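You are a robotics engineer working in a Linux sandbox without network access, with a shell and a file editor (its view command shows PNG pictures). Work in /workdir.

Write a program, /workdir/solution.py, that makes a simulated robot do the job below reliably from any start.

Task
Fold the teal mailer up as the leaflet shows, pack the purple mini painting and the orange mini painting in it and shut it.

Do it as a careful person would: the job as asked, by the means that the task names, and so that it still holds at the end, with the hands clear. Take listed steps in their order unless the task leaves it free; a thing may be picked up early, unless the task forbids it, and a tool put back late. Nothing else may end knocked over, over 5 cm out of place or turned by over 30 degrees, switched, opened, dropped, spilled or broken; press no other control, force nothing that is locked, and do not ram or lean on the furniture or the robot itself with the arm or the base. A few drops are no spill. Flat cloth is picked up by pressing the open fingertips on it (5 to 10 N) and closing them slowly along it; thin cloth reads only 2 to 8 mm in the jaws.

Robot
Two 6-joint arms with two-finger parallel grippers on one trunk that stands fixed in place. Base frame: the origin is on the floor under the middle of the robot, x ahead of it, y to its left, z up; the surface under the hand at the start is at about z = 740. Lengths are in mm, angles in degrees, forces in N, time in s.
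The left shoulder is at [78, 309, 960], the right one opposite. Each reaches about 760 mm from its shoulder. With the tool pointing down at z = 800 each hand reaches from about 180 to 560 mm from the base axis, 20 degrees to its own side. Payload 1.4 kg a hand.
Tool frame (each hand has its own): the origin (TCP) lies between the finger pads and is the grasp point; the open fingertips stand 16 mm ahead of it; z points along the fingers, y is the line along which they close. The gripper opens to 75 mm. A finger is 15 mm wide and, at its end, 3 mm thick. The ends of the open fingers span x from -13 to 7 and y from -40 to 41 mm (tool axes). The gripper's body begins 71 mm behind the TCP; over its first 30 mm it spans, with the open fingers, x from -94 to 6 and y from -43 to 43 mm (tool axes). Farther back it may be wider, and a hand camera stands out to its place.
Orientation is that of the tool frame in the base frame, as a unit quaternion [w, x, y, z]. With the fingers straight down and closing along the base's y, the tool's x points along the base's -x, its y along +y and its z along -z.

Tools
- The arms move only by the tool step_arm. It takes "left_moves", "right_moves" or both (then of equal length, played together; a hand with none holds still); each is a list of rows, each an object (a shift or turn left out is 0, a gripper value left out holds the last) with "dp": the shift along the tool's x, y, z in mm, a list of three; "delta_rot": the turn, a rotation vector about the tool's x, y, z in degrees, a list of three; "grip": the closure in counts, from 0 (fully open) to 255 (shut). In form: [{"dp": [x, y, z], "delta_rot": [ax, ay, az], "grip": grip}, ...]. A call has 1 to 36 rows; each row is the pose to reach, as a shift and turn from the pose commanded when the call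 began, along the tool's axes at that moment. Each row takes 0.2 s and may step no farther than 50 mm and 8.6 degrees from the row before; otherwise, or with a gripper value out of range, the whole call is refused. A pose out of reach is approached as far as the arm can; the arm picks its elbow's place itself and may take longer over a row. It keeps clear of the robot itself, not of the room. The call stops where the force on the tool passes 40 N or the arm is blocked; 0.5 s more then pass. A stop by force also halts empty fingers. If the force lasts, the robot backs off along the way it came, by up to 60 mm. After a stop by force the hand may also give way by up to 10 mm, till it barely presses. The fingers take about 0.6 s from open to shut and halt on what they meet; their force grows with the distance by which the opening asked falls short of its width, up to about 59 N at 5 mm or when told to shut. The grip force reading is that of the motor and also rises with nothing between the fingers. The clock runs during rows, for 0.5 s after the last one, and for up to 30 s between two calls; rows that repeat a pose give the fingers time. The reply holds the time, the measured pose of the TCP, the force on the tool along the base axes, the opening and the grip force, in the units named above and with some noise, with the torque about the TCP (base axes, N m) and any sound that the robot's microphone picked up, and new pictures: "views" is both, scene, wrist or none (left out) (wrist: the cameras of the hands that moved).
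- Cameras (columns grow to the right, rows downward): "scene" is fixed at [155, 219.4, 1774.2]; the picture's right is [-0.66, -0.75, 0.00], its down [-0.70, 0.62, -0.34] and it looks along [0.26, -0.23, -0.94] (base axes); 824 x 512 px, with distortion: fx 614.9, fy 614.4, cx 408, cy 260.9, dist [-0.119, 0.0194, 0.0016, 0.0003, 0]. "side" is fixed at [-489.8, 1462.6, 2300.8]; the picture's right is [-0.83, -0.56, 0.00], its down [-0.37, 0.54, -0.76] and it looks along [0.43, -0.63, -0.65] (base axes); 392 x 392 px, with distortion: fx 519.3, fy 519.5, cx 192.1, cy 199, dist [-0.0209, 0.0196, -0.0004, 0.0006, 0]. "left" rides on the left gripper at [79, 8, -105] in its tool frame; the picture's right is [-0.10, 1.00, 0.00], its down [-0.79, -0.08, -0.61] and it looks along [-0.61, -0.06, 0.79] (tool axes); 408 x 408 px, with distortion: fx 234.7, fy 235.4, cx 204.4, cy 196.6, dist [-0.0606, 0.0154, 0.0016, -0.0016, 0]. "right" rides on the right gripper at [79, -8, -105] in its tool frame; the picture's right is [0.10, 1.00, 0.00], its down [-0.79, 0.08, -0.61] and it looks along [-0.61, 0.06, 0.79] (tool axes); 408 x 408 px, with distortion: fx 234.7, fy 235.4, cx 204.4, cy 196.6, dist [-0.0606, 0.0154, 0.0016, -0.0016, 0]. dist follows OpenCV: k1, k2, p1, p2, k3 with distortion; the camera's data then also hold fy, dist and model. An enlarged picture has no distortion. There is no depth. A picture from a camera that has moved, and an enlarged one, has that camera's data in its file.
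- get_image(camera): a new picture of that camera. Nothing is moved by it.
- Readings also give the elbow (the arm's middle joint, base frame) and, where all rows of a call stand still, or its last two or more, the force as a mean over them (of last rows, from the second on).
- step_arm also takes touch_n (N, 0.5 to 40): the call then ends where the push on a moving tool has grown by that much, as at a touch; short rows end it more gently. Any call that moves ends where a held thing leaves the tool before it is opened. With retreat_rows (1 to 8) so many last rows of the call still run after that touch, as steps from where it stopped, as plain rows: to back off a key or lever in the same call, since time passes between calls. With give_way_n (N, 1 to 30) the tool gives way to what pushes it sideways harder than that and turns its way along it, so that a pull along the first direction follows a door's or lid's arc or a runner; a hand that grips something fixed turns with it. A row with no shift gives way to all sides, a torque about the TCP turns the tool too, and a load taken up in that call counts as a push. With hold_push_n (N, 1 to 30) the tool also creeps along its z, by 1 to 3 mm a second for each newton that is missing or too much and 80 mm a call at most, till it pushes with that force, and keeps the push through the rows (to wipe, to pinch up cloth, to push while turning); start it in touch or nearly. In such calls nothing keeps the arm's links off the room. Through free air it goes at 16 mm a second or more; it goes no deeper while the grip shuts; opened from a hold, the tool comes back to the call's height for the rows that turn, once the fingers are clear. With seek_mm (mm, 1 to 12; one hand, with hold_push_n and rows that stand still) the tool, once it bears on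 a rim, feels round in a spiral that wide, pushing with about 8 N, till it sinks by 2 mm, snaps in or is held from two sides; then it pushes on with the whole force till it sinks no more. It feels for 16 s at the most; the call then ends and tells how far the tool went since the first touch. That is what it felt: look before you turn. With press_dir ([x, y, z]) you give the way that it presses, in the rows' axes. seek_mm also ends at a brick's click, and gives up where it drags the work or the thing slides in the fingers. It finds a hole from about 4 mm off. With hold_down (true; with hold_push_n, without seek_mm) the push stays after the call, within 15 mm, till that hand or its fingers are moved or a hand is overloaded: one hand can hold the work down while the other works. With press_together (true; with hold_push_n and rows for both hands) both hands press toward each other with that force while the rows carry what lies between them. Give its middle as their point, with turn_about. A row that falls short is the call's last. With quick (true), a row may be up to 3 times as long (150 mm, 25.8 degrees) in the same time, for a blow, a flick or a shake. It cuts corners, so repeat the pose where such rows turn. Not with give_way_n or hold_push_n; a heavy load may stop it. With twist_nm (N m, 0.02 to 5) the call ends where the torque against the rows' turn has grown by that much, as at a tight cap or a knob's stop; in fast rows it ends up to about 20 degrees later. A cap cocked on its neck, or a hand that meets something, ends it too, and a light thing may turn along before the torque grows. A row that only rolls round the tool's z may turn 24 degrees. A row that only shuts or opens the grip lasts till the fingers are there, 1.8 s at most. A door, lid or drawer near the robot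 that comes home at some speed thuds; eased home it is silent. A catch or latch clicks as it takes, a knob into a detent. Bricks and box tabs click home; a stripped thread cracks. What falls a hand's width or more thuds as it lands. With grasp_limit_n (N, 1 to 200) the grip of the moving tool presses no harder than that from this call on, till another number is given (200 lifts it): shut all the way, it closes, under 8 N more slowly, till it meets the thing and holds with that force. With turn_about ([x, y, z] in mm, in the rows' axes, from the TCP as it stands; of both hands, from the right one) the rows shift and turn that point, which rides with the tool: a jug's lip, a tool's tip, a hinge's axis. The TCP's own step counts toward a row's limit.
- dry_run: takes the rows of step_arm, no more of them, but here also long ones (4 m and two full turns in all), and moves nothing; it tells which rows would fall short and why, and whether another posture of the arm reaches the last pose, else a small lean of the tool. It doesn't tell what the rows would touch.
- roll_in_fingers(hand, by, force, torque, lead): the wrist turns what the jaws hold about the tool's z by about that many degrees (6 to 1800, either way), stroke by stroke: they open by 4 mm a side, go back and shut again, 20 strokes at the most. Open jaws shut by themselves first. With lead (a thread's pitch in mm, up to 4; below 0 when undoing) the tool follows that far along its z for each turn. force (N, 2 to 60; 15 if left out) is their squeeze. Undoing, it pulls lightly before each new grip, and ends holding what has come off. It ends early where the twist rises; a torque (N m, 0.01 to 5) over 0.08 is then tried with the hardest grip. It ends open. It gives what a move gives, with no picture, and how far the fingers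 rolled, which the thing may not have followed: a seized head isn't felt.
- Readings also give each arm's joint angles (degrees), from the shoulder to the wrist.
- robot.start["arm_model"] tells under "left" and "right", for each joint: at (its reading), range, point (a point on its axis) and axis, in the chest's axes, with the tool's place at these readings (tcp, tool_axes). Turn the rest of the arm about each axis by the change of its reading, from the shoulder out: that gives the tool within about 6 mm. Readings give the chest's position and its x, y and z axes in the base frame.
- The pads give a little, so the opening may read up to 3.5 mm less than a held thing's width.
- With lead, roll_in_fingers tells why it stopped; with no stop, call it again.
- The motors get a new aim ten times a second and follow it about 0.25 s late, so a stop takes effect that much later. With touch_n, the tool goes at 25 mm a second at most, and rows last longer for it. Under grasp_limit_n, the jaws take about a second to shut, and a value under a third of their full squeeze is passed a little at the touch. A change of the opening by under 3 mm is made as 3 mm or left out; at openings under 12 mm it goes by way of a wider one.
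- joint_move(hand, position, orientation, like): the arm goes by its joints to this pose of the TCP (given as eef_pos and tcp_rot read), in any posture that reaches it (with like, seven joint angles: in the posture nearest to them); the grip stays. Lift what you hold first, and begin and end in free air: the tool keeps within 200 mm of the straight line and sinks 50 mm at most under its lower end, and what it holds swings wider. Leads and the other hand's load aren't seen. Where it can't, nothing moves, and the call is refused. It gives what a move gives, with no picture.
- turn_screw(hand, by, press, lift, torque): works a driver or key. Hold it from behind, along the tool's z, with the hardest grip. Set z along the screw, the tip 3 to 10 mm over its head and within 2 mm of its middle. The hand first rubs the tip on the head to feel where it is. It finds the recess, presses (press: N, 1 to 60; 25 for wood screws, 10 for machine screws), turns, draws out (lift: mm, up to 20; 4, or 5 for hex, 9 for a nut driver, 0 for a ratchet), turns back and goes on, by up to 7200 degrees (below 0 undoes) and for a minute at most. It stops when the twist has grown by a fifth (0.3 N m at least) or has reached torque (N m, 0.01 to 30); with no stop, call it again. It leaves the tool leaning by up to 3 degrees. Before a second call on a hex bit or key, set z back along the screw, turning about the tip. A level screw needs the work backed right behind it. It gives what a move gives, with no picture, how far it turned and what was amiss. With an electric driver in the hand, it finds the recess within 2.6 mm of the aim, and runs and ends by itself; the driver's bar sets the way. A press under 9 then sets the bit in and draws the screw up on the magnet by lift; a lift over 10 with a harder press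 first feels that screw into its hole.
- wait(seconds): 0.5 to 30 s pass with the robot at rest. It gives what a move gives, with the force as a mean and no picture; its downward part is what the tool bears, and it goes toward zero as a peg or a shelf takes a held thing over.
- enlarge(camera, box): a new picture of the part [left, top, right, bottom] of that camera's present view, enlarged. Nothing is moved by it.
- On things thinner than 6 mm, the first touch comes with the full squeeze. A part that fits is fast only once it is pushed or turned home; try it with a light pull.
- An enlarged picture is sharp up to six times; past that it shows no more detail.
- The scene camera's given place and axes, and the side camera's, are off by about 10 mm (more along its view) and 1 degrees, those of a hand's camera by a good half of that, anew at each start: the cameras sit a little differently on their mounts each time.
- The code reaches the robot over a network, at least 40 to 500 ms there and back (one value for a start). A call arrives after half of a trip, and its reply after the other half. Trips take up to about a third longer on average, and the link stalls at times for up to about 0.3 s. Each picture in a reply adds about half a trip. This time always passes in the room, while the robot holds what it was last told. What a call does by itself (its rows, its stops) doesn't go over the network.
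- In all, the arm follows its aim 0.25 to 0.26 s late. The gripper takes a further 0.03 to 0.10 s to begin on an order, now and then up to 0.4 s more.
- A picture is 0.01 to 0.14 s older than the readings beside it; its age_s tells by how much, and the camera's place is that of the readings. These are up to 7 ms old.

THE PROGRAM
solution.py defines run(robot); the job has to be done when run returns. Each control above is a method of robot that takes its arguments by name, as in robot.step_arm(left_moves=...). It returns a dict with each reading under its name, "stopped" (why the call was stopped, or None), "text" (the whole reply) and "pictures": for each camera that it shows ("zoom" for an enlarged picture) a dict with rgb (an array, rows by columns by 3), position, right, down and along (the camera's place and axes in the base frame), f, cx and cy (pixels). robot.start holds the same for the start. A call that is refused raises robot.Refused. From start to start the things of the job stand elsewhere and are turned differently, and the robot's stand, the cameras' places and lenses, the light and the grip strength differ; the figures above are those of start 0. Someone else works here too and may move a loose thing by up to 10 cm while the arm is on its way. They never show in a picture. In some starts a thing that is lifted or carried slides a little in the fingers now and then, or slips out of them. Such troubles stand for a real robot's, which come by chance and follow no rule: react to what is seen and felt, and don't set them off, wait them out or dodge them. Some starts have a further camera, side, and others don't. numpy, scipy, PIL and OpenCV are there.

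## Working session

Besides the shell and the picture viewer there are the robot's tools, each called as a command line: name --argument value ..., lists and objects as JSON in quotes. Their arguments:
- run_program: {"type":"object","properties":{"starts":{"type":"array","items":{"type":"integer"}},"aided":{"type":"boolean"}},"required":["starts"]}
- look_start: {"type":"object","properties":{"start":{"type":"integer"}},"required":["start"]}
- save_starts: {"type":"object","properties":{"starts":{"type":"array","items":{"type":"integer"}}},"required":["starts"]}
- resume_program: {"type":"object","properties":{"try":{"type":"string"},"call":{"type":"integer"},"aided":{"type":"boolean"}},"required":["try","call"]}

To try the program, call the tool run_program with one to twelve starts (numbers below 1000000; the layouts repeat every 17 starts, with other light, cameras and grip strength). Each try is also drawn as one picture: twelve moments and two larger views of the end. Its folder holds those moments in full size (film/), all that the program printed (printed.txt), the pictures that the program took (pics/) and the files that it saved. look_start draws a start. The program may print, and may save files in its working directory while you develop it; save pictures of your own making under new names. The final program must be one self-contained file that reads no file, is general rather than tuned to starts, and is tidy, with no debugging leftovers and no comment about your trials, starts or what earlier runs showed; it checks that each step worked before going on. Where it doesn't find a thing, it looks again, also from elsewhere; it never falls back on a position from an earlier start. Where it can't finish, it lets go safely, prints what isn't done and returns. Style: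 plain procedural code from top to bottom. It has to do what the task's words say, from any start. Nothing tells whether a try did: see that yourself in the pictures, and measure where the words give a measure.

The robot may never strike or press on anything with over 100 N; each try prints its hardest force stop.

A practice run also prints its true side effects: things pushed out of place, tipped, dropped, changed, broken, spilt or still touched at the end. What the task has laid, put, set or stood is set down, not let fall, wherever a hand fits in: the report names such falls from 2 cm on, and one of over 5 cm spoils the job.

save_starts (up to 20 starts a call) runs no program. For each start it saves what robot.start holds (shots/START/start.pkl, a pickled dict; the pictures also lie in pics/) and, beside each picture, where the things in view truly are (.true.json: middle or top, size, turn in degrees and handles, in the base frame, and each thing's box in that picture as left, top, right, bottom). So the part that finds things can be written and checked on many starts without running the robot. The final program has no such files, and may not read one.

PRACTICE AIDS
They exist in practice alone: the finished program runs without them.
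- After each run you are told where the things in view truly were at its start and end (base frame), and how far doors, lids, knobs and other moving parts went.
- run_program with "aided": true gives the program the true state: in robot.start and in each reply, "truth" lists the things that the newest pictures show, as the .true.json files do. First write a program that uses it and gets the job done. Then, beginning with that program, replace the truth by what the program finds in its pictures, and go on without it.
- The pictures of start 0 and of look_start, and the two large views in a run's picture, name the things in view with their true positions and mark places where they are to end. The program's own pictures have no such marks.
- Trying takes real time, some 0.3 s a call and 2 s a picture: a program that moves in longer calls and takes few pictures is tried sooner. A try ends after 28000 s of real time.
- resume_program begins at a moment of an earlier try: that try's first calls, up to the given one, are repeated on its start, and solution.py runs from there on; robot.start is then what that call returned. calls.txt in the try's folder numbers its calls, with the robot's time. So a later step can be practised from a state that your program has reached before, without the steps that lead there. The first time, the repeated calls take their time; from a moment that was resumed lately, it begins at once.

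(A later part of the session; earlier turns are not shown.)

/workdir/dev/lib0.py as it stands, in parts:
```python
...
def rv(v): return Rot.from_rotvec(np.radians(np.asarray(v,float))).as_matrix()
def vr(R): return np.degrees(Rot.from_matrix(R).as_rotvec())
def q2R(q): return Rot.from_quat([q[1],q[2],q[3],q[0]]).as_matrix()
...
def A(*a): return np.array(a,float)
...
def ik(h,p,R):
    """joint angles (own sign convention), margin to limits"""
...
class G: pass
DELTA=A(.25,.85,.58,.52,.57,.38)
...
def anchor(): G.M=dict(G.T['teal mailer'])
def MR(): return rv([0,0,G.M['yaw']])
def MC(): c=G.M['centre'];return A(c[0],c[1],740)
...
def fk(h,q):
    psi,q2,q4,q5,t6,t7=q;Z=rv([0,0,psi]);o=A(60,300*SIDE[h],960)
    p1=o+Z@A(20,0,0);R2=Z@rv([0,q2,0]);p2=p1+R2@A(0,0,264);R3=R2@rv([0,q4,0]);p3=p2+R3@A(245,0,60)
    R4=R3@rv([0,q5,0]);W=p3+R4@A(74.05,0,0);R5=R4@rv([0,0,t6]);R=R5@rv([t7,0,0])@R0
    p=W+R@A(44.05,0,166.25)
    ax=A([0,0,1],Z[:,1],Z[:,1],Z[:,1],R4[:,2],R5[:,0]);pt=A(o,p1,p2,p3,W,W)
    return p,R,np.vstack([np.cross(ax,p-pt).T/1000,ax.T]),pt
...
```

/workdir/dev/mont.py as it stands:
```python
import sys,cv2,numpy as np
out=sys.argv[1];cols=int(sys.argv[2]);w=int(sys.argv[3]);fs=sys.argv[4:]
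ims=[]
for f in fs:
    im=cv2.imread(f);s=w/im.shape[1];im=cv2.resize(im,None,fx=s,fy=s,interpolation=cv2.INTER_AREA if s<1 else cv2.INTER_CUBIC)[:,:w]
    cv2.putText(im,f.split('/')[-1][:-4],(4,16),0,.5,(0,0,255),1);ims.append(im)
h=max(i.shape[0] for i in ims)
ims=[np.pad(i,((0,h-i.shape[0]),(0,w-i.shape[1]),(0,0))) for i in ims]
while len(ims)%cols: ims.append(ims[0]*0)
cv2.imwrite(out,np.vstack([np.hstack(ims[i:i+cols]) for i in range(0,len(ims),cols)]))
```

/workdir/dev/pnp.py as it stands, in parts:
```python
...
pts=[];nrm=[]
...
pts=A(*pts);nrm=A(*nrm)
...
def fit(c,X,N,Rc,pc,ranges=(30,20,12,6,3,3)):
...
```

run_program --starts '[11,8,13]' --aided true

```text
start 11: the program ran to its end; ended at 160 s after 46 calls; force stops 0; side effects: none; picture: runs/027_start11/film.png
truly, at the start (base frame, mm): teal mailer middle [405.0, 61.0, 741.0], turned -70.0 degrees; purple mini painting middle [314.0, -186.0, 749.0], turned -115.0 degrees; teal mailer inside top [409.0, 62.0, 743.0], turned -70.0 degrees; orange mini painting middle [477.0, -279.0, 749.0], turned 2.0 degrees; teal mailer left front ear middle [285.0, 134.0, 741.0], turned to -0.0 degrees (shut 90.0, open 0.0); teal mailer front wall middle [323.0, 30.0, 741.0], turned to 0.0 degrees (shut 90.0, open 0.0); teal mailer left outer wall middle [363.0, 173.0, 741.0], turned to -0.0 degrees (shut 90.0, open 0.0); teal mailer left wall top middle [351.0, 206.0, 741.0], turned to 0.0 degrees (shut 90.0, open 0.0); teal mailer right front ear middle [362.0, -72.0, 741.0], turned to -0.0 degrees (shut 90.0, open 0.0); teal mailer left inner wall middle [339.0, 238.0, 741.0], turned to 0.0 degrees (shut 90.0, open 0.0); teal mailer right inner wall middle [471.0, -117.0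, 741.0], turned to 0.0 degrees (shut 90.0, open 0.0); teal mailer left back ear middle [448.0, 194.0, 741.0], turned to 0.0 degrees (shut 90.0, open 0.0); teal mailer right wall top middle [459.0, -84.0, 741.0], turned to 0.0 degrees (shut 90.0, open 0.0); teal mailer back wall middle [488.0, 91.0, 741.0], turned to -0.0 degrees (shut 90.0, open 0.0); teal mailer right outer wall middle [447.0, -52.0, 741.0], turned to -0.0 degrees (shut 90.0, open 0.0); teal mailer right back ear middle [524.0, -12.0, 741.0], turned to 0.0 degrees (shut 90.0, open 0.0)
truly, at the end (base frame, mm): teal mailer middle [405.0, 61.0, 741.0], turned -70.0 degrees; purple mini painting middle [314.0, -186.0, 749.0], turned -115.0 degrees; teal mailer inside top [409.0, 62.0, 743.0], turned -70.0 degrees; orange mini painting middle [477.0, -279.0, 749.0], turned 2.0 degrees; teal mailer left inner wall middle [339.0, 238.0, 741.0], turned to 0.0 degrees (shut 90.0, open 0.0); teal mailer left wall top middle [351.0, 206.0, 741.0], turned to 0.0 degrees (shut 90.0, open 0.0); teal mailer left outer wall middle [363.0, 173.0, 741.0], turned to -0.0 degrees (shut 90.0, open 0.0); teal mailer left back ear middle [448.0, 194.0, 741.0], turned to 0.0 degrees (shut 90.0, open 0.0); teal mailer left front ear middle [285.0, 134.0, 741.0], turned to -0.0 degrees (shut 90.0, open 0.0); teal mailer left lid wing middle [534.0, 216.0, 741.0], turned to 0.0 degrees (shut 90.0, open 0.0); teal mailer right inner wall middle [471.0, -117.0, 741.0], turned to 0.0 degrees (shut 90.0, open 0.0); teal mailer right front ear middle [362.0, -72.0, 741.0], turned to -0.0 degrees (shut 90.0, open 0.0); teal mailer right wall top middle [459.0, -84.0, 741.0], turned to 0.0 degrees (shut 90.0, open 0.0); teal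 mailer back wall middle [488.0, 91.0, 741.0], turned to -0.0 degrees (shut 90.0, open 0.0); teal mailer front wall middle [323.0, 30.0, 741.0], turned to 0.0 degrees (shut 90.0, open 0.0); teal mailer right outer wall middle [447.0, -52.0, 741.0], turned to -0.0 degrees (shut 90.0, open 0.0)
truly, parts that move: teal mailer left front ear turns from 90 (shut) to 0 (open) degrees: -0 at the start, -0 to -0 on the way, -0 at the end; teal mailer front wall turns from 90 (shut) to 0 (open) degrees: 0 at the start, 0 to 0 on the way, 0 at the end; teal mailer left outer wall turns from 90 (shut) to 0 (open) degrees: -0 at the start, -0 to -0 on the way, -0 at the end; teal mailer left wall top turns from 90 (shut) to 0 (open) degrees: 0 at the start, 0 to 0 on the way, 0 at the end; teal mailer right front ear turns from 90 (shut) to 0 (open) degrees: -0 at the start, -0 to -0 on the way, -0 at the end; teal mailer left inner wall turns from 90 (shut) to 0 (open) degrees: 0 at the start, 0 to 0 on the way, 0 at the end; teal mailer right inner wall turns from 90 (shut) to 0 (open) degrees: 0 at the start, 0 to 0 on the way, 0 at the end; teal mailer left back ear turns from 90 (shut) to 0 (open) degrees: 0 at the start, 0 to 0 on the way, 0 at the end

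start 8: the program ran to its end; ended at 151 s after 47 calls; force stops 0; side effects: none; picture: runs/027_start8/film.png
truly, at the start (base frame, mm): teal mailer middle [337.0, 148.0, 741.0], turned -81.0 degrees; purple mini painting middle [231.0, -116.0, 749.0], turned 81.0 degrees; teal mailer inside top [341.0, 149.0, 743.0], turned -81.0 degrees; orange mini painting middle [424.0, -203.0, 749.0], turned 102.0 degrees; teal mailer right inner wall middle [366.0, -39.0, 741.0], turned to 0.0 degrees (shut 90.0, open 0.0); teal mailer right wall top middle [361.0, -5.0, 741.0], turned to 0.0 degrees (shut 90.0, open 0.0); teal mailer right outer wall middle [355.0, 29.0, 741.0], turned to -0.0 degrees (shut 90.0, open 0.0); teal mailer right front ear middle [268.0, 26.0, 741.0], turned to -0.0 degrees (shut 90.0, open 0.0); teal mailer left outer wall middle [318.0, 266.0, 741.0], turned to -0.0 degrees (shut 90.0, open 0.0); teal mailer left wall top middle [312.0, 301.0, 741.0], turned to 0.0 degrees (shut 90.0, open 0.0); teal mailer left back ear middle [405.0, 270.0, 741.0], turned to 0.0 degrees (shut 90.0, open 0.0); teal mailer left front ear middle [234.0, 243.0, 741.0], turned to -0.0 degrees (shut 90.0, open 0.0); teal mailer back wall middle [424.0, 162.0, 741.0], turned to -0.0 degrees (shut 90.0, open 0.0); teal mailer front wall middle [250.0, 134.0, 741.0], turned to 0.0 degrees (shut 90.0, open 0.0); teal mailer left inner wall middle [307.0, 335.0, 741.0], turned to 0.0 degrees (shut 90.0, open 0.0); teal mailer right back ear middle [439.0, 53.0, 741.0], turned to 0.0 degrees (shut 90.0, open 0.0)
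truly, at the end (base frame, mm): teal mailer middle [337.0, 148.0, 741.0], turned -81.0 degrees; purple mini painting middle [231.0, -116.0, 749.0], turned 81.0 degrees; teal mailer inside top [341.0, 149.0, 743.0], turned -81.0 degrees; orange mini painting middle [424.0, -203.0, 749.0], turned 102.0 degrees; teal mailer left inner wall middle [307.0, 335.0, 741.0], turned to 0.0 degrees (shut 90.0, open 0.0); teal mailer left wall top middle [312.0, 301.0, 741.0], turned to 0.0 degrees (shut 90.0, open 0.0); teal mailer left outer wall middle [318.0, 266.0, 741.0], turned to -0.0 degrees (shut 90.0, open 0.0); teal mailer left front ear middle [234.0, 243.0, 741.0], turned to -0.0 degrees (shut 90.0, open 0.0); teal mailer left back ear middle [405.0, 270.0, 741.0], turned to 0.0 degrees (shut 90.0, open 0.0); teal mailer left lid wing middle [494.0, 274.0, 741.0], turned to 0.0 degrees (shut 90.0, open 0.0); teal mailer front wall middle [250.0, 134.0, 741.0], turned to 0.0 degrees (shut 90.0, open 0.0); teal mailer back wall middle [424.0, 162.0, 741.0], turned to -0.0 degrees (shut 90.0, open 0.0); teal mailer lid middle [509.0, 175.0, 741.0], turned to -0.0 degrees (shut 90.0, open 0.0); teal mailer tuck flap middle [591.0, 188.0, 741.0], turned to -0.0 degrees (shut 90.0, open 0.0); teal mailer right inner wall middle [366.0, -39.0, 741.0], turned to 0.0 degrees (shut 90.0, open 0.0); teal mailer right front ear middle [268.0, 26.0, 741.0], turned to -0.0 degrees (shut 90.0, open 0.0)
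truly, parts that move: teal mailer right inner wall turns from 90 (shut) to 0 (open) degrees: 0 at the start, 0 to 0 on the way, 0 at the end; teal mailer right wall top turns from 90 (shut) to 0 (open) degrees: 0 at the start, 0 to 0 on the way, 0 at the end; teal mailer right outer wall turns from 90 (shut) to 0 (open) degrees: -0 at the start, -0 to -0 on the way, -0 at the end; teal mailer right front ear turns from 90 (shut) to 0 (open) degrees: -0 at the start, -0 to -0 on the way, -0 at the end; teal mailer left outer wall turns from 90 (shut) to 0 (open) degrees: -0 at the start, -0 to -0 on the way, -0 at the end; teal mailer left wall top turns from 90 (shut) to 0 (open) degrees: 0 at the start, 0 to 0 on the way, 0 at the end; teal mailer left back ear turns from 90 (shut) to 0 (open) degrees: 0 at the start, 0 to 0 on the way, 0 at the end; teal mailer left front ear turns from 90 (shut) to 0 (open) degrees: -0 at the start, -0 to -0 on the way, -0 at the end
  !! LIMIT left 0.1
  !! LIMIT left 1.2
row 1 steps farther than a row can; nothing moved

start 13: the program crashed; ended at 152 s after 44 calls; force stops 0; side effects: none; picture: runs/027_start13/film.png
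truly, at the start (base frame, mm): teal mailer middle [406.0, 162.0, 741.0], turned -101.0 degrees; purple mini painting middle [425.0, -284.0, 749.0], turned -94.0 degrees; teal mailer inside top [410.0, 161.0, 743.0], turned -101.0 degrees; orange mini painting middle [561.0, -176.0, 749.0], turned 108.0 degrees; teal mailer left front ear middle [342.0, 286.0, 741.0], turned to -0.0 degrees (shut 90.0, open 0.0); teal mailer left inner wall middle [443.0, 347.0, 741.0], turned to 0.0 degrees (shut 90.0, open 0.0); teal mailer left wall top middle [436.0, 314.0, 741.0], turned to 0.0 degrees (shut 90.0, open 0.0); teal mailer left outer wall middle [429.0, 279.0, 741.0], turned to -0.0 degrees (shut 90.0, open 0.0); teal mailer front wall middle [320.0, 179.0, 741.0], turned to 0.0 degrees (shut 90.0, open 0.0); teal mailer left back ear middle [512.0, 253.0, 741.0], turned to 0.0 degrees (shut 90.0, open 0.0)
truly, at the end (base frame, mm): teal mailer middle [406.0, 162.0, 741.0], turned -101.0 degrees; purple mini painting middle [425.0, -284.0, 749.0], turned -94.0 degrees; teal mailer inside top [410.0, 161.0, 743.0], turned -101.0 degrees; orange mini painting middle [561.0, -176.0, 749.0], turned 108.0 degrees; teal mailer right inner wall middle [369.0, -24.0, 741.0], turned to 0.0 degrees (shut 90.0, open 0.0); teal mailer right wall top middle [376.0, 10.0, 741.0], turned to 0.0 degrees (shut 90.0, open 0.0); teal mailer right outer wall middle [383.0, 44.0, 741.0], turned to -0.0 degrees (shut 90.0, open 0.0); teal mailer right back ear middle [470.0, 37.0, 741.0], turned to 0.0 degrees (shut 90.0, open 0.0); teal mailer right lid wing middle [558.0, 29.0, 741.0], turned to 0.0 degrees (shut 90.0, open 0.0); teal mailer right front ear middle [300.0,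 70.0, 741.0], turned to -0.0 degrees (shut 90.0, open 0.0); teal mailer left front ear middle [342.0, 286.0, 741.0], turned to -0.0 degrees (shut 90.0, open 0.0); teal mailer back wall middle [492.0, 145.0, 741.0], turned to -0.0 degrees (shut 90.0, open 0.0); teal mailer left inner wall middle [443.0, 347.0, 741.0], turned to 0.0 degrees (shut 90.0, open 0.0); teal mailer left wall top middle [436.0, 314.0, 741.0], turned to 0.0 degrees (shut 90.0, open 0.0); teal mailer left outer wall middle [429.0, 279.0, 741.0], turned to -0.0 degrees (shut 90.0, open 0.0); teal mailer lid middle [577.0, 128.0, 741.0], turned to -0.0 degrees (shut 90.0, open 0.0)
truly, parts that move: teal mailer left front ear turns from 90 (shut) to 0 (open) degrees: -0 at the start, -0 to -0 on the way, -0 at the end; teal mailer left inner wall turns from 90 (shut) to 0 (open) degrees: 0 at the start, 0 to 0 on the way, 0 at the end; teal mailer left wall top turns from 90 (shut) to 0 (open) degrees: 0 at the start, 0 to 0 on the way, 0 at the end; teal mailer left outer wall turns from 90 (shut) to 0 (open) degrees: -0 at the start, -0 to -0 on the way, -0 at the end; teal mailer front wall turns from 90 (shut) to 0 (open) degrees: 0 at the start, 0 to 0 on the way, 0 at the end; teal mailer left back ear turns from 90 (shut) to 0 (open) degrees: 0 at the start, 0 to 0 on the way, 0 at the end; teal mailer right inner wall turns from 90 (shut) to 0 (open) degrees: 0 at the start, 0 to 0 on the way, 0 at the end; teal mailer back wall turns from 90 (shut) to 0 (open) degrees: -0 at the start, -0 to -0 on the way, -0 at the end
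Traceback (most recent call last):
  File "solution.py", line 202, in run
    mv(h,(tipof(h,G.des[h])+A(0,0,50),G.des[h][1]),quiet=True)
    ~~^^^^^^^^^^^^^^^^^^^^^^^^^^^^^^^^^^^^^^^^^^^^^^^^^^^^^^^^
  File "solution.py", line 150, in mv
    def mv(h,w,**k): return move(**{h:w},**k)
                            ~~~~^^^^^^^^^^^^^
  File "solution.py", line 90, in move
    if mg<0: raise RuntimeError(f'limit {h} {q} {mg} at {loc(p)}')
             ^^^^^^^^^^^^^^^^^^^^^^^^^^^^^^^^^^^^^^^^^^^^^^^^^^^^^
RuntimeError: limit right [ 38.1  50.6 -48.5  89.    7.7 -55.8] -0.9600023216203653 at [194.7  48.3 195.1]
```

```bash
cd /workdir/dev; cat > cal.py <<'E'
exec(open('pnp.py').read().split("if __name__")[0])
import sys
def load(f):
    out,log,T=pickle.load(open(f,'rb'));G.T=T;anchor()
    X=MC()+pts@MR().T;N=nrm@MR().T;res=[]
    for l in log:
        h=l['h'];r=l['r'];c=r.get('pictures',{}).get(h)
        if c is None: continue
        Rc=np.column_stack([c['right'],c['down'],c['along']]);u,_,v=np.linalg.svd(Rc);Rc=u@v
        o=fit(c,X,N,Rc,c['position'],(45,30,20,12,6,3,3))
        if o is None or o[3]>.3 or o[4][3:].max()>1.5: print('bad',h,o and o[2:]);continue
        p=np.array(r[h+'_eef_pos']);R=q2R(r[h+'_tcp_rot']);dR=o[0]@Rc.T
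        tip=o[1]+dR@(p-c['position']);q=ik(h,p,R)[0]
        print(h[0],q.round(0),'n',o[2],round(o[3],2),'rot',vr(dR),'tcp',tip-p)
        res.append(dict(h=h,p=p,R=R,q=q,Rc=Rc,pc=c['position'],Rt=o[0],pt=o[1],cmd=l['cmd'],off=l.get('off')))
    return res
for s in (11,8):
    pickle.dump(load('../runs/027_start%d/cal.pkl'%s),open('cal%d.pkl'%s,'wb'))
E
python3 cal.py
```

```text
l [-26.  35.   6.  51.  15. -11.] n 263 0.15 rot [-0.7 -0.3 -2.7] tcp [-4.9 -5.8 -0.2]
l [-23.  27.  14.  48.  -7.  -4.] n 326 0.15 rot [-0.5 -1.4 -2.8] tcp [-4.8 -3.8  0.1]
l [-23.  29.  10.  40. -23. -76.] n 235 0.13 rot [-0.4 -2.5 -2.3] tcp [ 0.1 -6.7  3.4]
l [-34.  26.   6.  61.   7. -31.] n 388 0.12 rot [-1.  -0.8 -2.5] tcp [-3.5 -5.8 -1.1]
l [-15.  46. -21.  77. -18.  14.] n 329 0.13 rot [-1.  -2.1 -2.7] tcp [-3.6 -3.  -0.3]
l [-36.  42.  -5.  62. -14. -51.] n 185 0.09 rot [-1.5 -1.7 -2.4] tcp [-2.  -6.2 -0.4]
l [-31.  41.  -4.  50. -10.  42.] n 214 0.16 rot [-0.1 -1.3 -2.7] tcp [-5.2  0.3 -1.1]
l [-38.  17.  33.  21.  18.  35.] n 371 0.18 rot [ 0.6 -0.5 -2.3] tcp [-4.1  1.8 -1. ]
l [-26.  49. -23.  61.   5. -73.] n 220 0.09 rot [-0.2 -1.2 -2.9] tcp [ -0.9 -10.6   0.5]
l [ -9.  38.  -1.  76. -24.  20.] n 250 0.11 rot [-1.3 -2.5 -2.6] tcp [-3.5 -1.9 -1.1]
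l [-33.  52. -27.  65.   1.   7.] n 238 0.16 rot [-0.7 -0.7 -2.6] tcp [-4.8 -1.2 -0.6]
l [-16.  33.  14.  44. -18. -11.] n 278 0.13 rot [-0.6 -1.9 -2.8] tcp [-3.9 -4.9  0.4]
bad left (np.int64(157), np.float64(0.09305567566356832), array([0.1, 0.4, 0.1, 1.7, 1. , 1. ]))
l [-47.  20.  28.  31.   8.  27.] n 232 0.14 rot [ 0.1 -0.8 -2.4] tcp [-3.8  1.7 -0.9]
l [-41.  35.  15.  25.  45.  60.] n 235 0.18 rot [ 0.8  0.2 -1.7] tcp [-4.9  1.9  1.3]
bad left (np.int64(190), np.float64(0.1341780012791332), array([0.3, 0.2, 0.1, 0.6, 0.5, 2.2]))
l [-34.  31.  10.  49.  -1.  50.] n 237 0.15 rot [-0.4 -1.1 -2.8] tcp [-3.1  0.8  0.1]
l [-53.  33.   6.  54.  16.  42.] n 208 0.12 rot [-0.  -0.3 -2.4] tcp [-1.9  1.8  0.4]
l [-57.  35.   7.  53.  20.  26.] n 217 0.13 rot [ 0.1  0.  -2.2] tcp [-3.3  1.6 -0. ]
l [-23.  30.   8.  49.   2.  43.] n 362 0.2 rot [-0.  -0.8 -2.8] tcp [-4.3  0.2 -0.4]
r [ 35.  40. -13.  76.   7. -31.] n 259 0.13 rot [ 2.3 -2.8  2.3] tcp [-2.5  5.5 -6.9]
r [ 38.  49. -33.  65.  -1.  13.] n 277 0.12 rot [ 1.2 -2.5  2.3] tcp [-4.5  6.7 -2.8]
r [ 49.  31.   7.  53. -19.  14.] n 362 0.1 rot [ 1.5 -1.4  2.1] tcp [-5.2  8.4 -5.6]
r [ 28.  50. -24.  60.  13. -28.] n 340 0.15 rot [ 1.2 -3.6  2.6] tcp [-3.5  5.1 -3.9]
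r [ 24.  43. -14.  60.   8. -26.] n 393 0.11 rot [ 1.2 -3.2  2.8] tcp [-3.5  5.4 -4.6]
r [ 49.  43.  -8.  54.   4. -18.] n 173 0.12 rot [ 2.2 -2.3  2.4] tcp [-3.5  8.  -6.2]
r [ 36.  50. -28.  74.  -1.  31.] n 323 0.1 rot [ 2.1 -2.5  2.6] tcp [-5.2  9.9 -5.8]
r [ 17.  11.  25.  39.  17. -27.] n 441 0.09 rot [ 0.3 -4.   2.5] tcp [-2.1  4.7 -1.4]
r [22. 18. 37.  6. 29. 72.] n 328 0.1 rot [ 0.5 -5.1  1.7] tcp [-3.4  8.   5.6]
r [ 34.  14.  24.  46.   1. -39.] n 339 0.1 rot [ 1.2 -2.8  2.4] tcp [-2.1  5.7 -1.6]
r [ 17.  30.  39.   2.  45. 108.] n 353 0.15 rot [ 1.  -5.6  1.5] tcp [-4.4  8.8  5.6]
r [ 55.  34.  -5.  58.  -9. -10.] n 359 0.12 rot [ 1.7 -1.6  2.2] tcp [-5.1  9.2 -4.9]
r [ 18.  40.  -8.  63.  31. -34.] n 359 0.09 rot [ 1.5 -4.6  2.3] tcp [-3.7  3.7 -5.7]
r [22. 21. 38.  4. 32. 37.] n 391 0.08 rot [ 0.7 -5.   1.8] tcp [-4.1  6.9  2.3]
r [ 47.  49. -24.  75.  10.  -2.] n 192 0.11 rot [ 2.7 -2.4  2.2] tcp [-4.5  8.7 -7.5]
r [32. 29. 13. 29. 23. 21.] n 372 0.11 rot [ 1.3 -4.3  2.4] tcp [-5.5  9.1 -0.7]
r [12. 48. -7. 55. 47. 67.] n 339 0.12 rot [ 1.4 -5.6  1.7] tcp [-6.   7.5 -0.3]
r [ 41.  44. -13.  54.  -8.  29.] n 340 0.12 rot [ 1.4 -2.1  2.2] tcp [-3.9  8.5 -4.1]
r [38. 29.  2. 50.  7. 25.] n 423 0.11 rot [ 1.5 -3.2  2.6] tcp [-5.4 10.1 -2.8]
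r [ 34.  26.  20.  22.  -7. -44.] n 331 0.12 rot [ 0.4 -2.8  2.4] tcp [-2.5  6.4  0.3]
l [-26.  35.   7.  51.  15. -11.] n 212 0.08 rot [ 1.4 -0.3  0.9] tcp [-3.4  1.4 -0.1]
l [-23.  27.  14.  48.  -7.  -3.] n 320 0.15 rot [ 1.7 -0.   0.5] tcp [-4.3  1.3 -1.7]
l [ -15.   44.  -18.   71.   -3. -108.] n 295 0.22 rot [ 1.9 -0.7  0.3] tcp [ 3.9 -5.  -4. ]
l [-23.  29.   9.  40. -23. -76.] n 259 0.14 rot [1.6 0.1 1.1] tcp [ 1.  -2.3 -4.2]
l [-23.   3.  37.  43.   6. -83.] n 336 0.13 rot [ 1.3 -0.4  0.9] tcp [ 2.6 -3.  -2.3]
l [-34.  26.   6.  61.   8. -31.] n 330 0.13 rot [ 1.4 -0.8  0.9] tcp [-1.1  0.1 -2.1]
l [-15.  47. -22.  78. -19.  14.] n 294 0.18 rot [ 1.7 -0.   0.1] tcp [-3.7  1.1 -1.1]
l [-36.  42.  -5.  62. -13. -50.] n 210 0.13 rot [ 1.9 -0.5  0.5] tcp [ 0.2 -0.5 -3.6]
l [-38.  17.  34.  20.  19.  35.] n 232 0.13 rot [ 1.2 -0.5  1.2] tcp [-1.9  8.3 -2. ]
l [ -14.   41.   -9.   74.  -11. -101.] n 251 0.15 rot [ 1.9 -0.9  0. ] tcp [ 3.3 -4.7 -3.9]
l [ -9.  38.  -1.  76. -24.  19.] n 307 0.14 rot [ 1.7  0.2 -0.3] tcp [-3.6  1.1 -0.8]
l [-16.  33.  14.  45. -19. -11.] n 251 0.17 rot [1.7 0.2 0.6] tcp [-3.7  0.9 -1.8]
bad left (np.int64(200), np.float64(0.2286118139307053), array([0.2, 0.3, 0.2, 1.8, 0.9, 0.6]))
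l [-23.  30.   8.  49.   2.  43.] n 283 0.19 rot [ 1.6 -0.   0.6] tcp [-3.8  5.  -1.4]
l [-20.  22.  21.  40. -20. -37.] n 239 0.11 rot [1.8 0.3 0.5] tcp [-2.8 -2.2 -2.4]
l [-23.  29.   4.  69.  -7. -87.] n 316 0.15 rot [ 1.8 -0.9  0.6] tcp [ 3.8 -3.3 -3.7]
l [-43.  30.  16.  50.  25.  -5.] n 295 0.12 rot [ 1.4 -1.1  0.8] tcp [-1.4  4.3 -0.4]
l [-32.   9.  38.  24.  -4. -68.] n 281 0.14 rot [ 1.6 -0.4  0.8] tcp [-0.4 -2.6 -3.6]
l [-38.  47. -16.  70.  17.   1.] n 266 0.16 rot [ 1.6 -0.9  0.8] tcp [-1.2  2.9 -0.3]
l [-37.  48. -22.  77.  -1. -21.] n 264 0.19 rot [ 1.9 -0.9  0.2] tcp [-1.6 -0.4 -2.3]
r [ 49.  43.  -9.  54.   4. -17.] n 251 0.14 rot [0.3 0.3 3.5] tcp [ 0.2  0.8 -3.4]
r [ 55.  34.  -4.  58.  -9. -10.] n 272 0.12 rot [-0.1  1.   3.4] tcp [ 0.9  1.2 -4.8]
r [ 18.  40.  -7.  63.  31. -34.] n 431 0.13 rot [ 1.9 -1.7  2.9] tcp [0.9 4.8 0.2]
r [ 47.  49. -25.  75.  10.  -2.] n 210 0.11 rot [1.5 0.2 2.9] tcp [ 2.3  2.7 -3.7]
r [32. 29. 13. 29. 23. 21.] n 401 0.14 rot [ 0.4 -1.7  3.4] tcp [ 0.3  2.  -1.1]
r [ 42.  33.  15.  12.  -2. -54.] n 309 0.14 rot [-1.1 -0.2  3.5] tcp [-1.8  0.1 -4. ]
r [ 56.  34.  -8.  53. -15. -21.] n 376 0.14 rot [-0.9  0.9  3.5] tcp [ 0.1  0.8 -5.3]
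r [ 48.  44. -15.  63.   3.   1.] n 245 0.14 rot [0.6 0.1 3.5] tcp [ 0.9  2.8 -3.7]
r [ 27.  52. -17.  55.  32.   2.] n 383 0.13 rot [ 1.5 -1.6  2.9] tcp [ 0.8  3.  -0.6]
r [39. 39. -1. 50. 19. 24.] n 340 0.15 rot [ 1.  -0.8  3. ] tcp [ 2.8  0.5 -2.5]
r [ 48.  45. -11.  58.   2.  29.] n 206 0.1 rot [0.5 0.3 3.1] tcp [ 3.9  1.4 -3.2]
r [ 43.  39. -18.  68.   3. -13.] n 332 0.14 rot [0.4 0.2 3.5] tcp [-0.7  3.8 -3.8]
r [ 31.  28.   8.  42.  16. -66.] n 386 0.13 rot [ 0.3 -0.5  3.6] tcp [-3.8  2.6 -2.2]
r [ 46.  65. -49.  80.  -6. -37.] n 193 0.16 rot [0.2 1.1 3.2] tcp [ 0.5  2.3 -5.2]
r [ 45.  53. -37.  73.  -1. -32.] n 360 0.22 rot [0.2 0.7 3.7] tcp [-2.   3.1 -5.3]
r [ 40.  47. -19.  76.  21. -50.] n 263 0.12 rot [ 1.9 -0.2  3. ] tcp [-1.2  3.6 -2.6]
r [ 43.  46. -14.  58.   6. -23.] n 207 0.09 rot [0.7 0.2 3.3] tcp [-0.2  1.3 -3.4]
r [ 50.  44. -10.  58.  -1.  -9.] n 159 0.11 rot [0.5 1.  3.2] tcp [ 1.4  0.8 -4.3]
r [22. 48. -6. 63. 42. -5.] n 305 0.12 rot [ 2.5 -2.3  2.2] tcp [ 2.8  3.4 -0.6]
r [ 45.  42. -13.  56.  -5. -47.] n 277 0.16 rot [-0.2  1.1  3.3] tcp [-1.8  0.4 -5.5]
```

```bash
cd /workdir/dev; cat > cal2.py <<'E'
exec(open('pnp.py').read().split("if __name__")[0])
np.set_printoptions(precision=2)
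def grav(h,q):
    p,R,J,pt=fk(h,q);ax=J[3:].T
    m=[(1.4,(pt[1]+pt[2])/2,2),(1.0,(pt[2]+pt[3])/2,3),(.45,(pt[3]+pt[4])/2,4),(.4,pt[4]+R@A(0,0,25),5),(.7,pt[4]+R@A(2,0,85),6)]
    return A(*[sum(ax[j]@np.cross((c-pt[j])/1000,A(0,0,-9.81*mm)) for mm,c,n in m if j<n) for j in range(6)])
def model(h,d,x,use):
    q=d['q']+x[:6]+use[0]*x[12:18]*d['g']+use[1]*x[18:24]*d['s']
    p,R=fk(h,q)[:2];Rl=d['R'].T@d['Rc'];pl=d['R'].T@(d['pc']-d['p'])
    return p+R@(pl+x[6:9]),R@rv(x[9:12])@Rl
for f in ('pnp.pkl','cal11.pkl','cal8.pkl'):
  D=pickle.load(open(f,'rb'))
  for d in D:
    d['g']=grav(d['h'],d['q']);d['s']=np.clip((ik(d['h'],*d['cmd'])[0]-d['q'])/DELTA,-1,1)
  for use in ((0,0),(1,0),(1,1)):
    def res(x,pri=True):
        o=[];Rw=rv([0,0,x[48]]);c=A(380,80,740)
        for d in D:
            p,R=model(d['h'],d,x[:24] if d['h']=='left' else x[24:48],use)
            pt=Rw@(d['pt']-c)+c+x[49:52];Rt=Rw@d['Rt']
            l=A(0,0,140)
            o.append(np.r_[(p+R@l)-(pt+Rt@l),vr(R@Rt.T)*2])
        if not pri: return np.array(o)
        w=np.tile(np.r_[[.1]*6,[.08]*3,[.5]*3,[.3]*6,[.3]*6],2)
        return np.r_[np.ravel(o),x[:48]*w,x[48:]*.5]
    r=least_squares(res,np.zeros(52),max_nfev=8);e=res(r.x,False)
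    print(f,use,'rms pos',np.sqrt((e[:,:3]**2).mean(0)),'rot',np.sqrt((e[:,3:]**2).mean(0))/2,'world',r.x[48:])
    if use!=(1,0):
      for k in (0,24): print('    dq',r.x[k:k+6],'cam',r.x[k+6:k+12],*(('g',r.x[k+12:k+18],'bl',r.x[k+18:k+24]) if use[0] else ()))
E
python3 cal2.py
```

```text
pnp.pkl (0, 0) rms pos [0.93 1.02 0.72] rot [0.22 0.24 0.22] world [ 0.24 -3.87 -0.05 -0.9 ]
    dq [ 0.1  -0.11  0.87 -0.21  0.02  0.37] cam [-1.9  -2.68  9.82  0.27  0.48  0.04]
    dq [-0.05  0.21  0.55 -0.13  0.18  0.1 ] cam [-4.29  3.44 -6.32  0.05  0.26 -0.21]
pnp.pkl (1, 0) rms pos [0.73 0.97 0.55] rot [0.15 0.18 0.21] world [ 0.28 -4.34  0.18  1.09]
pnp.pkl (1, 1) rms pos [0.49 0.6  0.51] rot [0.14 0.15 0.16] world [ 0.29 -3.79  0.34  1.2 ]
    dq [ 0.26 -1.15  1.04  0.15  0.03  0.42] cam [-1.84 -2.86 10.1   0.26  0.51  0.04] g [-0.    0.08 -0.07  0.48  0.35  0.18] bl [-0.23 -0.06 -0.06 -0.09 -0.05 -0.05]
    dq [ 0.01 -1.01  0.6   0.1   0.19  0.02] cam [-4.03  3.45 -5.16  0.02  0.36 -0.16] g [-0.    0.08 -0.05  0.48 -0.08  0.08] bl [-0.19 -0.06 -0.04 -0.01 -0.14 -0.04]
cal11.pkl (0, 0) rms pos [0.94 0.83 0.63] rot [0.17 0.25 0.18] world [ 1.23  4.39  5.02 -0.93]
    dq [ 0.55 -0.28  0.83 -1.78  0.36  1.66] cam [ 4.51 -3.73 -1.04  0.42  0.11  0.43]
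    dq [ 1.05 -0.05  0.19 -3.41 -0.08 -2.44] cam [ 3.18  2.23  2.86 -0.04  0.16 -0.31]
cal11.pkl (1, 0) rms pos [0.84 0.77 0.59] rot [0.19 0.19 0.17] world [1.12 3.92 4.33 1.24]
cal11.pkl (1, 1) rms pos [0.54 0.54 0.53] rot [0.19 0.15 0.13] world [1.16 5.35 3.99 0.85]
    dq [ 0.52 -0.94  0.14 -1.08  0.35  1.77] cam [ 4.12 -4.02  0.57  0.45  0.2   0.34] g [-0.    0.05  0.02  0.66  0.89  0.13] bl [-0.15 -0.03  0.02 -0.05  0.15 -0.1 ]
    dq [ 0.87 -1.05 -0.08 -3.16 -0.08 -2.55] cam [ 2.89  2.21  2.91 -0.02  0.21 -0.3 ] g [-0.    0.08  0.04  0.33 -0.11  0.13] bl [-0.18 -0.04 -0.01 -0.02 -0.1  -0.07]
cal8.pkl (0, 0) rms pos [0.91 0.79 0.58] rot [0.2  0.28 0.2 ] world [ 0.02 -4.53  1.35 -1.72]
    dq [-0.43  0.    1.13 -0.76  1.79 -1.15] cam [ 4.78 -1.53 -0.84  0.25  0.12  0.04]
    dq [-0.01 -0.41  1.61 -1.06  0.64 -3.19] cam [-3.71  4.38  2.3  -0.08 -0.15 -0.33]
cal8.pkl (1, 0) rms pos [0.73 0.82 0.5 ] rot [0.17 0.21 0.19] world [ 0.01 -3.89  1.58 -1.  ]
cal8.pkl (1, 1) rms pos [0.46 0.39 0.42] rot [0.18 0.19 0.12] world [-0.14 -2.72  0.74 -0.52]
    dq [-0.35  0.05 -0.11 -0.08  1.81 -0.92] cam [ 5.03 -1.8  -0.19  0.24  0.09  0.03] g [-0.    0.02  0.08  0.38 -0.12  0.13] bl [-0.23 -0.1  -0.06 -0.12 -0.15 -0.05]
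    dq [-0.05 -1.19  0.26 -0.64  0.58 -3.12] cam [-3.28  3.74  2.5  -0.1  -0.17 -0.3 ] g [-0.    0.08  0.18  0.36  0.02  0.08] bl [-0.16 -0.06 -0.03 -0.11 -0.   -0.03]
```

```bash
cd /workdir; python3 dev/mont.py pics/m.png 4 480 $(for i in $(seq 0 16); do echo shots/$i/pics/000_scene.png; done); cat dev/top.py; cat shots/3/pics/000_scene.true.json | head -c 1500
```

```text
import pickle,numpy as np,cv2,json
ims=[]
for s in range(17):
    st=pickle.load(open(f'../shots/{s}/start.pkl','rb'));c=st['pictures']['scene']
    if s==0: print({k:(v if k!='rgb' else v.shape) for k,v in c.items()})
    k=3.6;xs=np.arange(950,0,-k);ys=np.arange(700,-600,-k);Y,X=np.meshgrid(ys,xs)
    d=np.stack([X,Y,X*0+740],-1)-c['position'];z=d@c['along'];x=d@c['right']/z;y=d@c['down']/z
    k1,k2=c.get('dist',[0,0])[:2];r2=x*x+y*y;g=1+k1*r2+k2*r2*r2
    im=cv2.remap(c['rgb'][...,::-1],(c['cx']+c['f']*x*g).astype('f4'),(c['cy']+c['f']*y*g).astype('f4'),cv2.INTER_AREA)
    px=lambda x,y:(int((700-y)/k),int((950-x)/k))
    for x in (200,400,600,800): cv2.line(im,px(x,700),px(x,-600),(255,255,255),1)
    for y in (-400,-200,0,200,400): cv2.line(im,px(0,y),px(950,y),(255,255,255) if y else (0,255,255),1)
    cv2.putText(im,str(s),(4,20),0,.7,(0,0,255),2);ims.append(im)
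ims+=[im*0]*3
cv2.imwrite('../pics/m.png',np.vstack([np.hstack(ims[i:i+5]) for i in range(0,20,5)]))
{"time_s": 0.0, "things": [{"name": "teal mailer", "centre": [306.0, 155.0, 741.0], "size": [176.0, 113.0, 3.0], "yaw": -166.0, "tilt": 0, "foot_top_z": [740.0, 743.0], "box": [323, 177, 421, 262]}, {"name": "purple mini painting", "centre": [208.0, -163.0, 749.0], "size": [102.0, 51.0, 18.0], "yaw": -17.0, "tilt": 0, "foot_top_z": [740.0, 758.0], "box": [385, 351, 442, 390]}, {"name": "teal mailer inside", "top": [307.0, 152.0, 743.0], "size": [132.0, 86.0], "yaw": -166.0}, {"name": "orange mini painting", "centre": [463.0, -170.0, 749.0], "size": [102.0, 51.0, 18.0], "yaw": 66.0, "tilt": 0, "foot_top_z": [740.0, 758.0], "box": [525, 307, 542, 329]}, {"name": "teal mailer back wall", "centre": [328.0, 70.0, 741.0], "moves": "turns", "axis": [-0.97, -0.25, 0.0], "pivot": [320.0, 101.0, 741.0], "now": -0.0, "shut_open": [90.0, 0.0], "box": [363, 202, 442, 282]}, {"name": "teal mailer tuck flap", "centre": [370.0, -94.0, 741.0], "handles": [[375.0, -113.0, 741.0]], "moves": "turns", "axis": [-0.97, -0.25, 0.0], "pivot": [363.0, -66.0, 741.0], "now": -0.0, "shut_open": [90.0, 0.0], "box": [430, 295, 459, 329]}, {"name": "teal mailer right lid wing", "centre": [252.0, -39.0, 741.0], "handles": [[233.0, -55.0, 741.0]], "moves": "turns", "axis": [-0.25, 0.97, 0.0], "pivot": [274.0, -31.0, 741.0], "now": 0.0, "shut_open": [90.0, 0.0], "box": [383, 280, 425, 326]}, {"name": "teal mailer front wall", "centre": [284.0, 240.0, 741.0], "moves": "turns", "axis": [0.97, 0.25, 0.0], "pivot"
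```

View /workdir/pics/m.png

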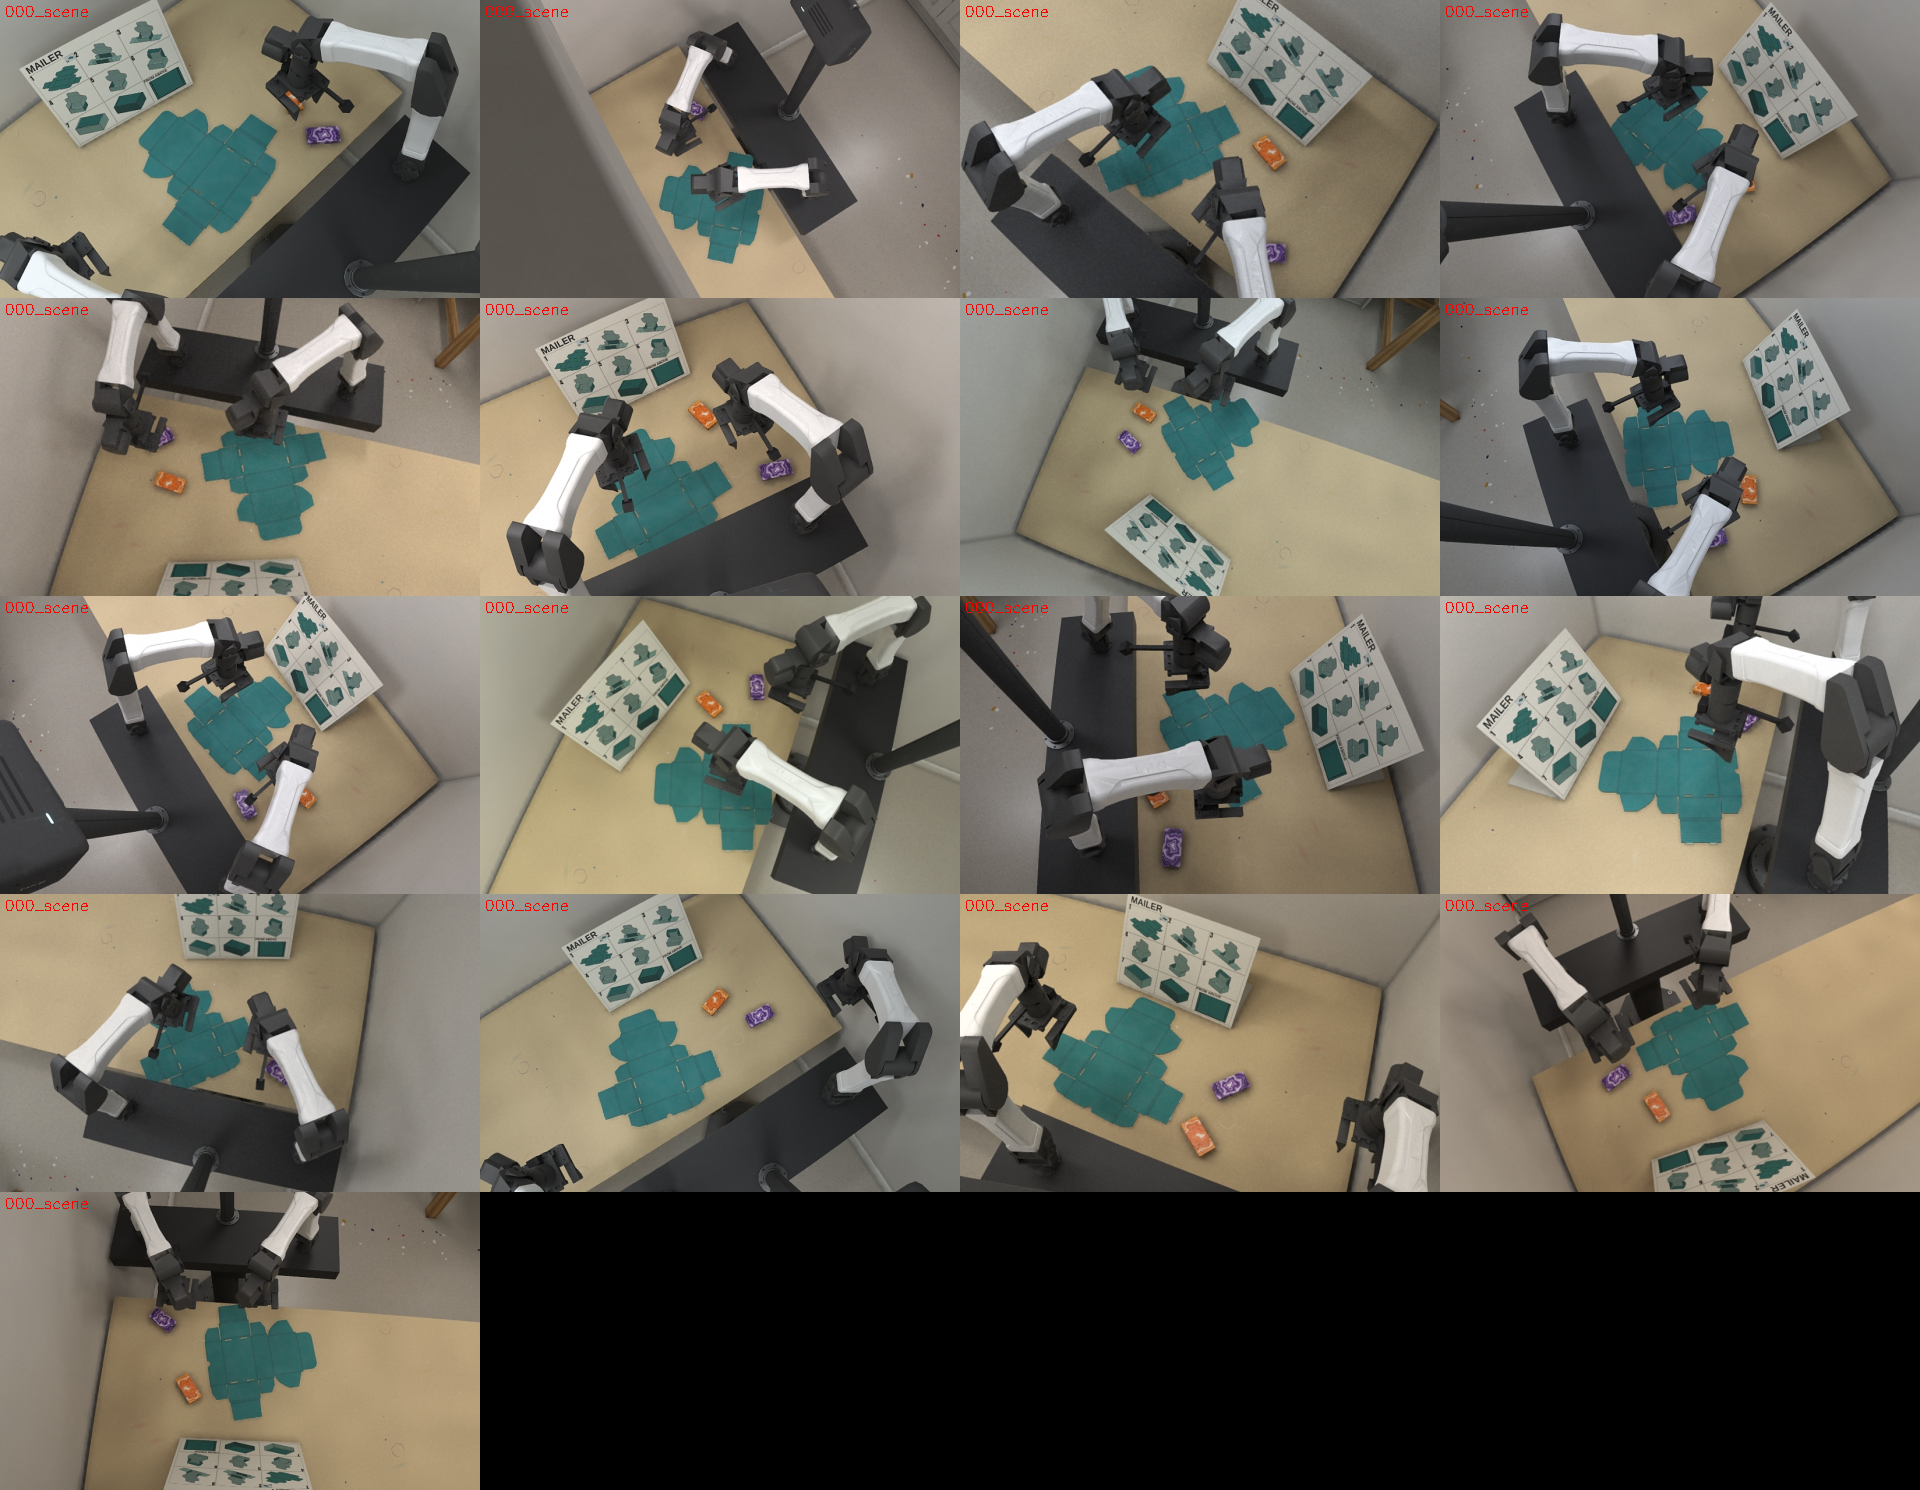

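```bash
cd /workdir/dev; sed -i 's/k=3.6/k=4.0/; s/np.arange(700,-600,-k)/np.arange(600,-700,-k)/; s/(700-y)/(600-y)/; s/px(x,700),px(x,-600)/px(x,600),px(x,-700)/; s/ims+=\[im\*0\]\*3/ims+=[im*0]/; s/ims\[i:i+5\]) for i in range(0,20,5)/ims[i:i+6]) for i in range(0,18,6)/' top.py; python3 top.py >/dev/null
```

```text
(no output)
```

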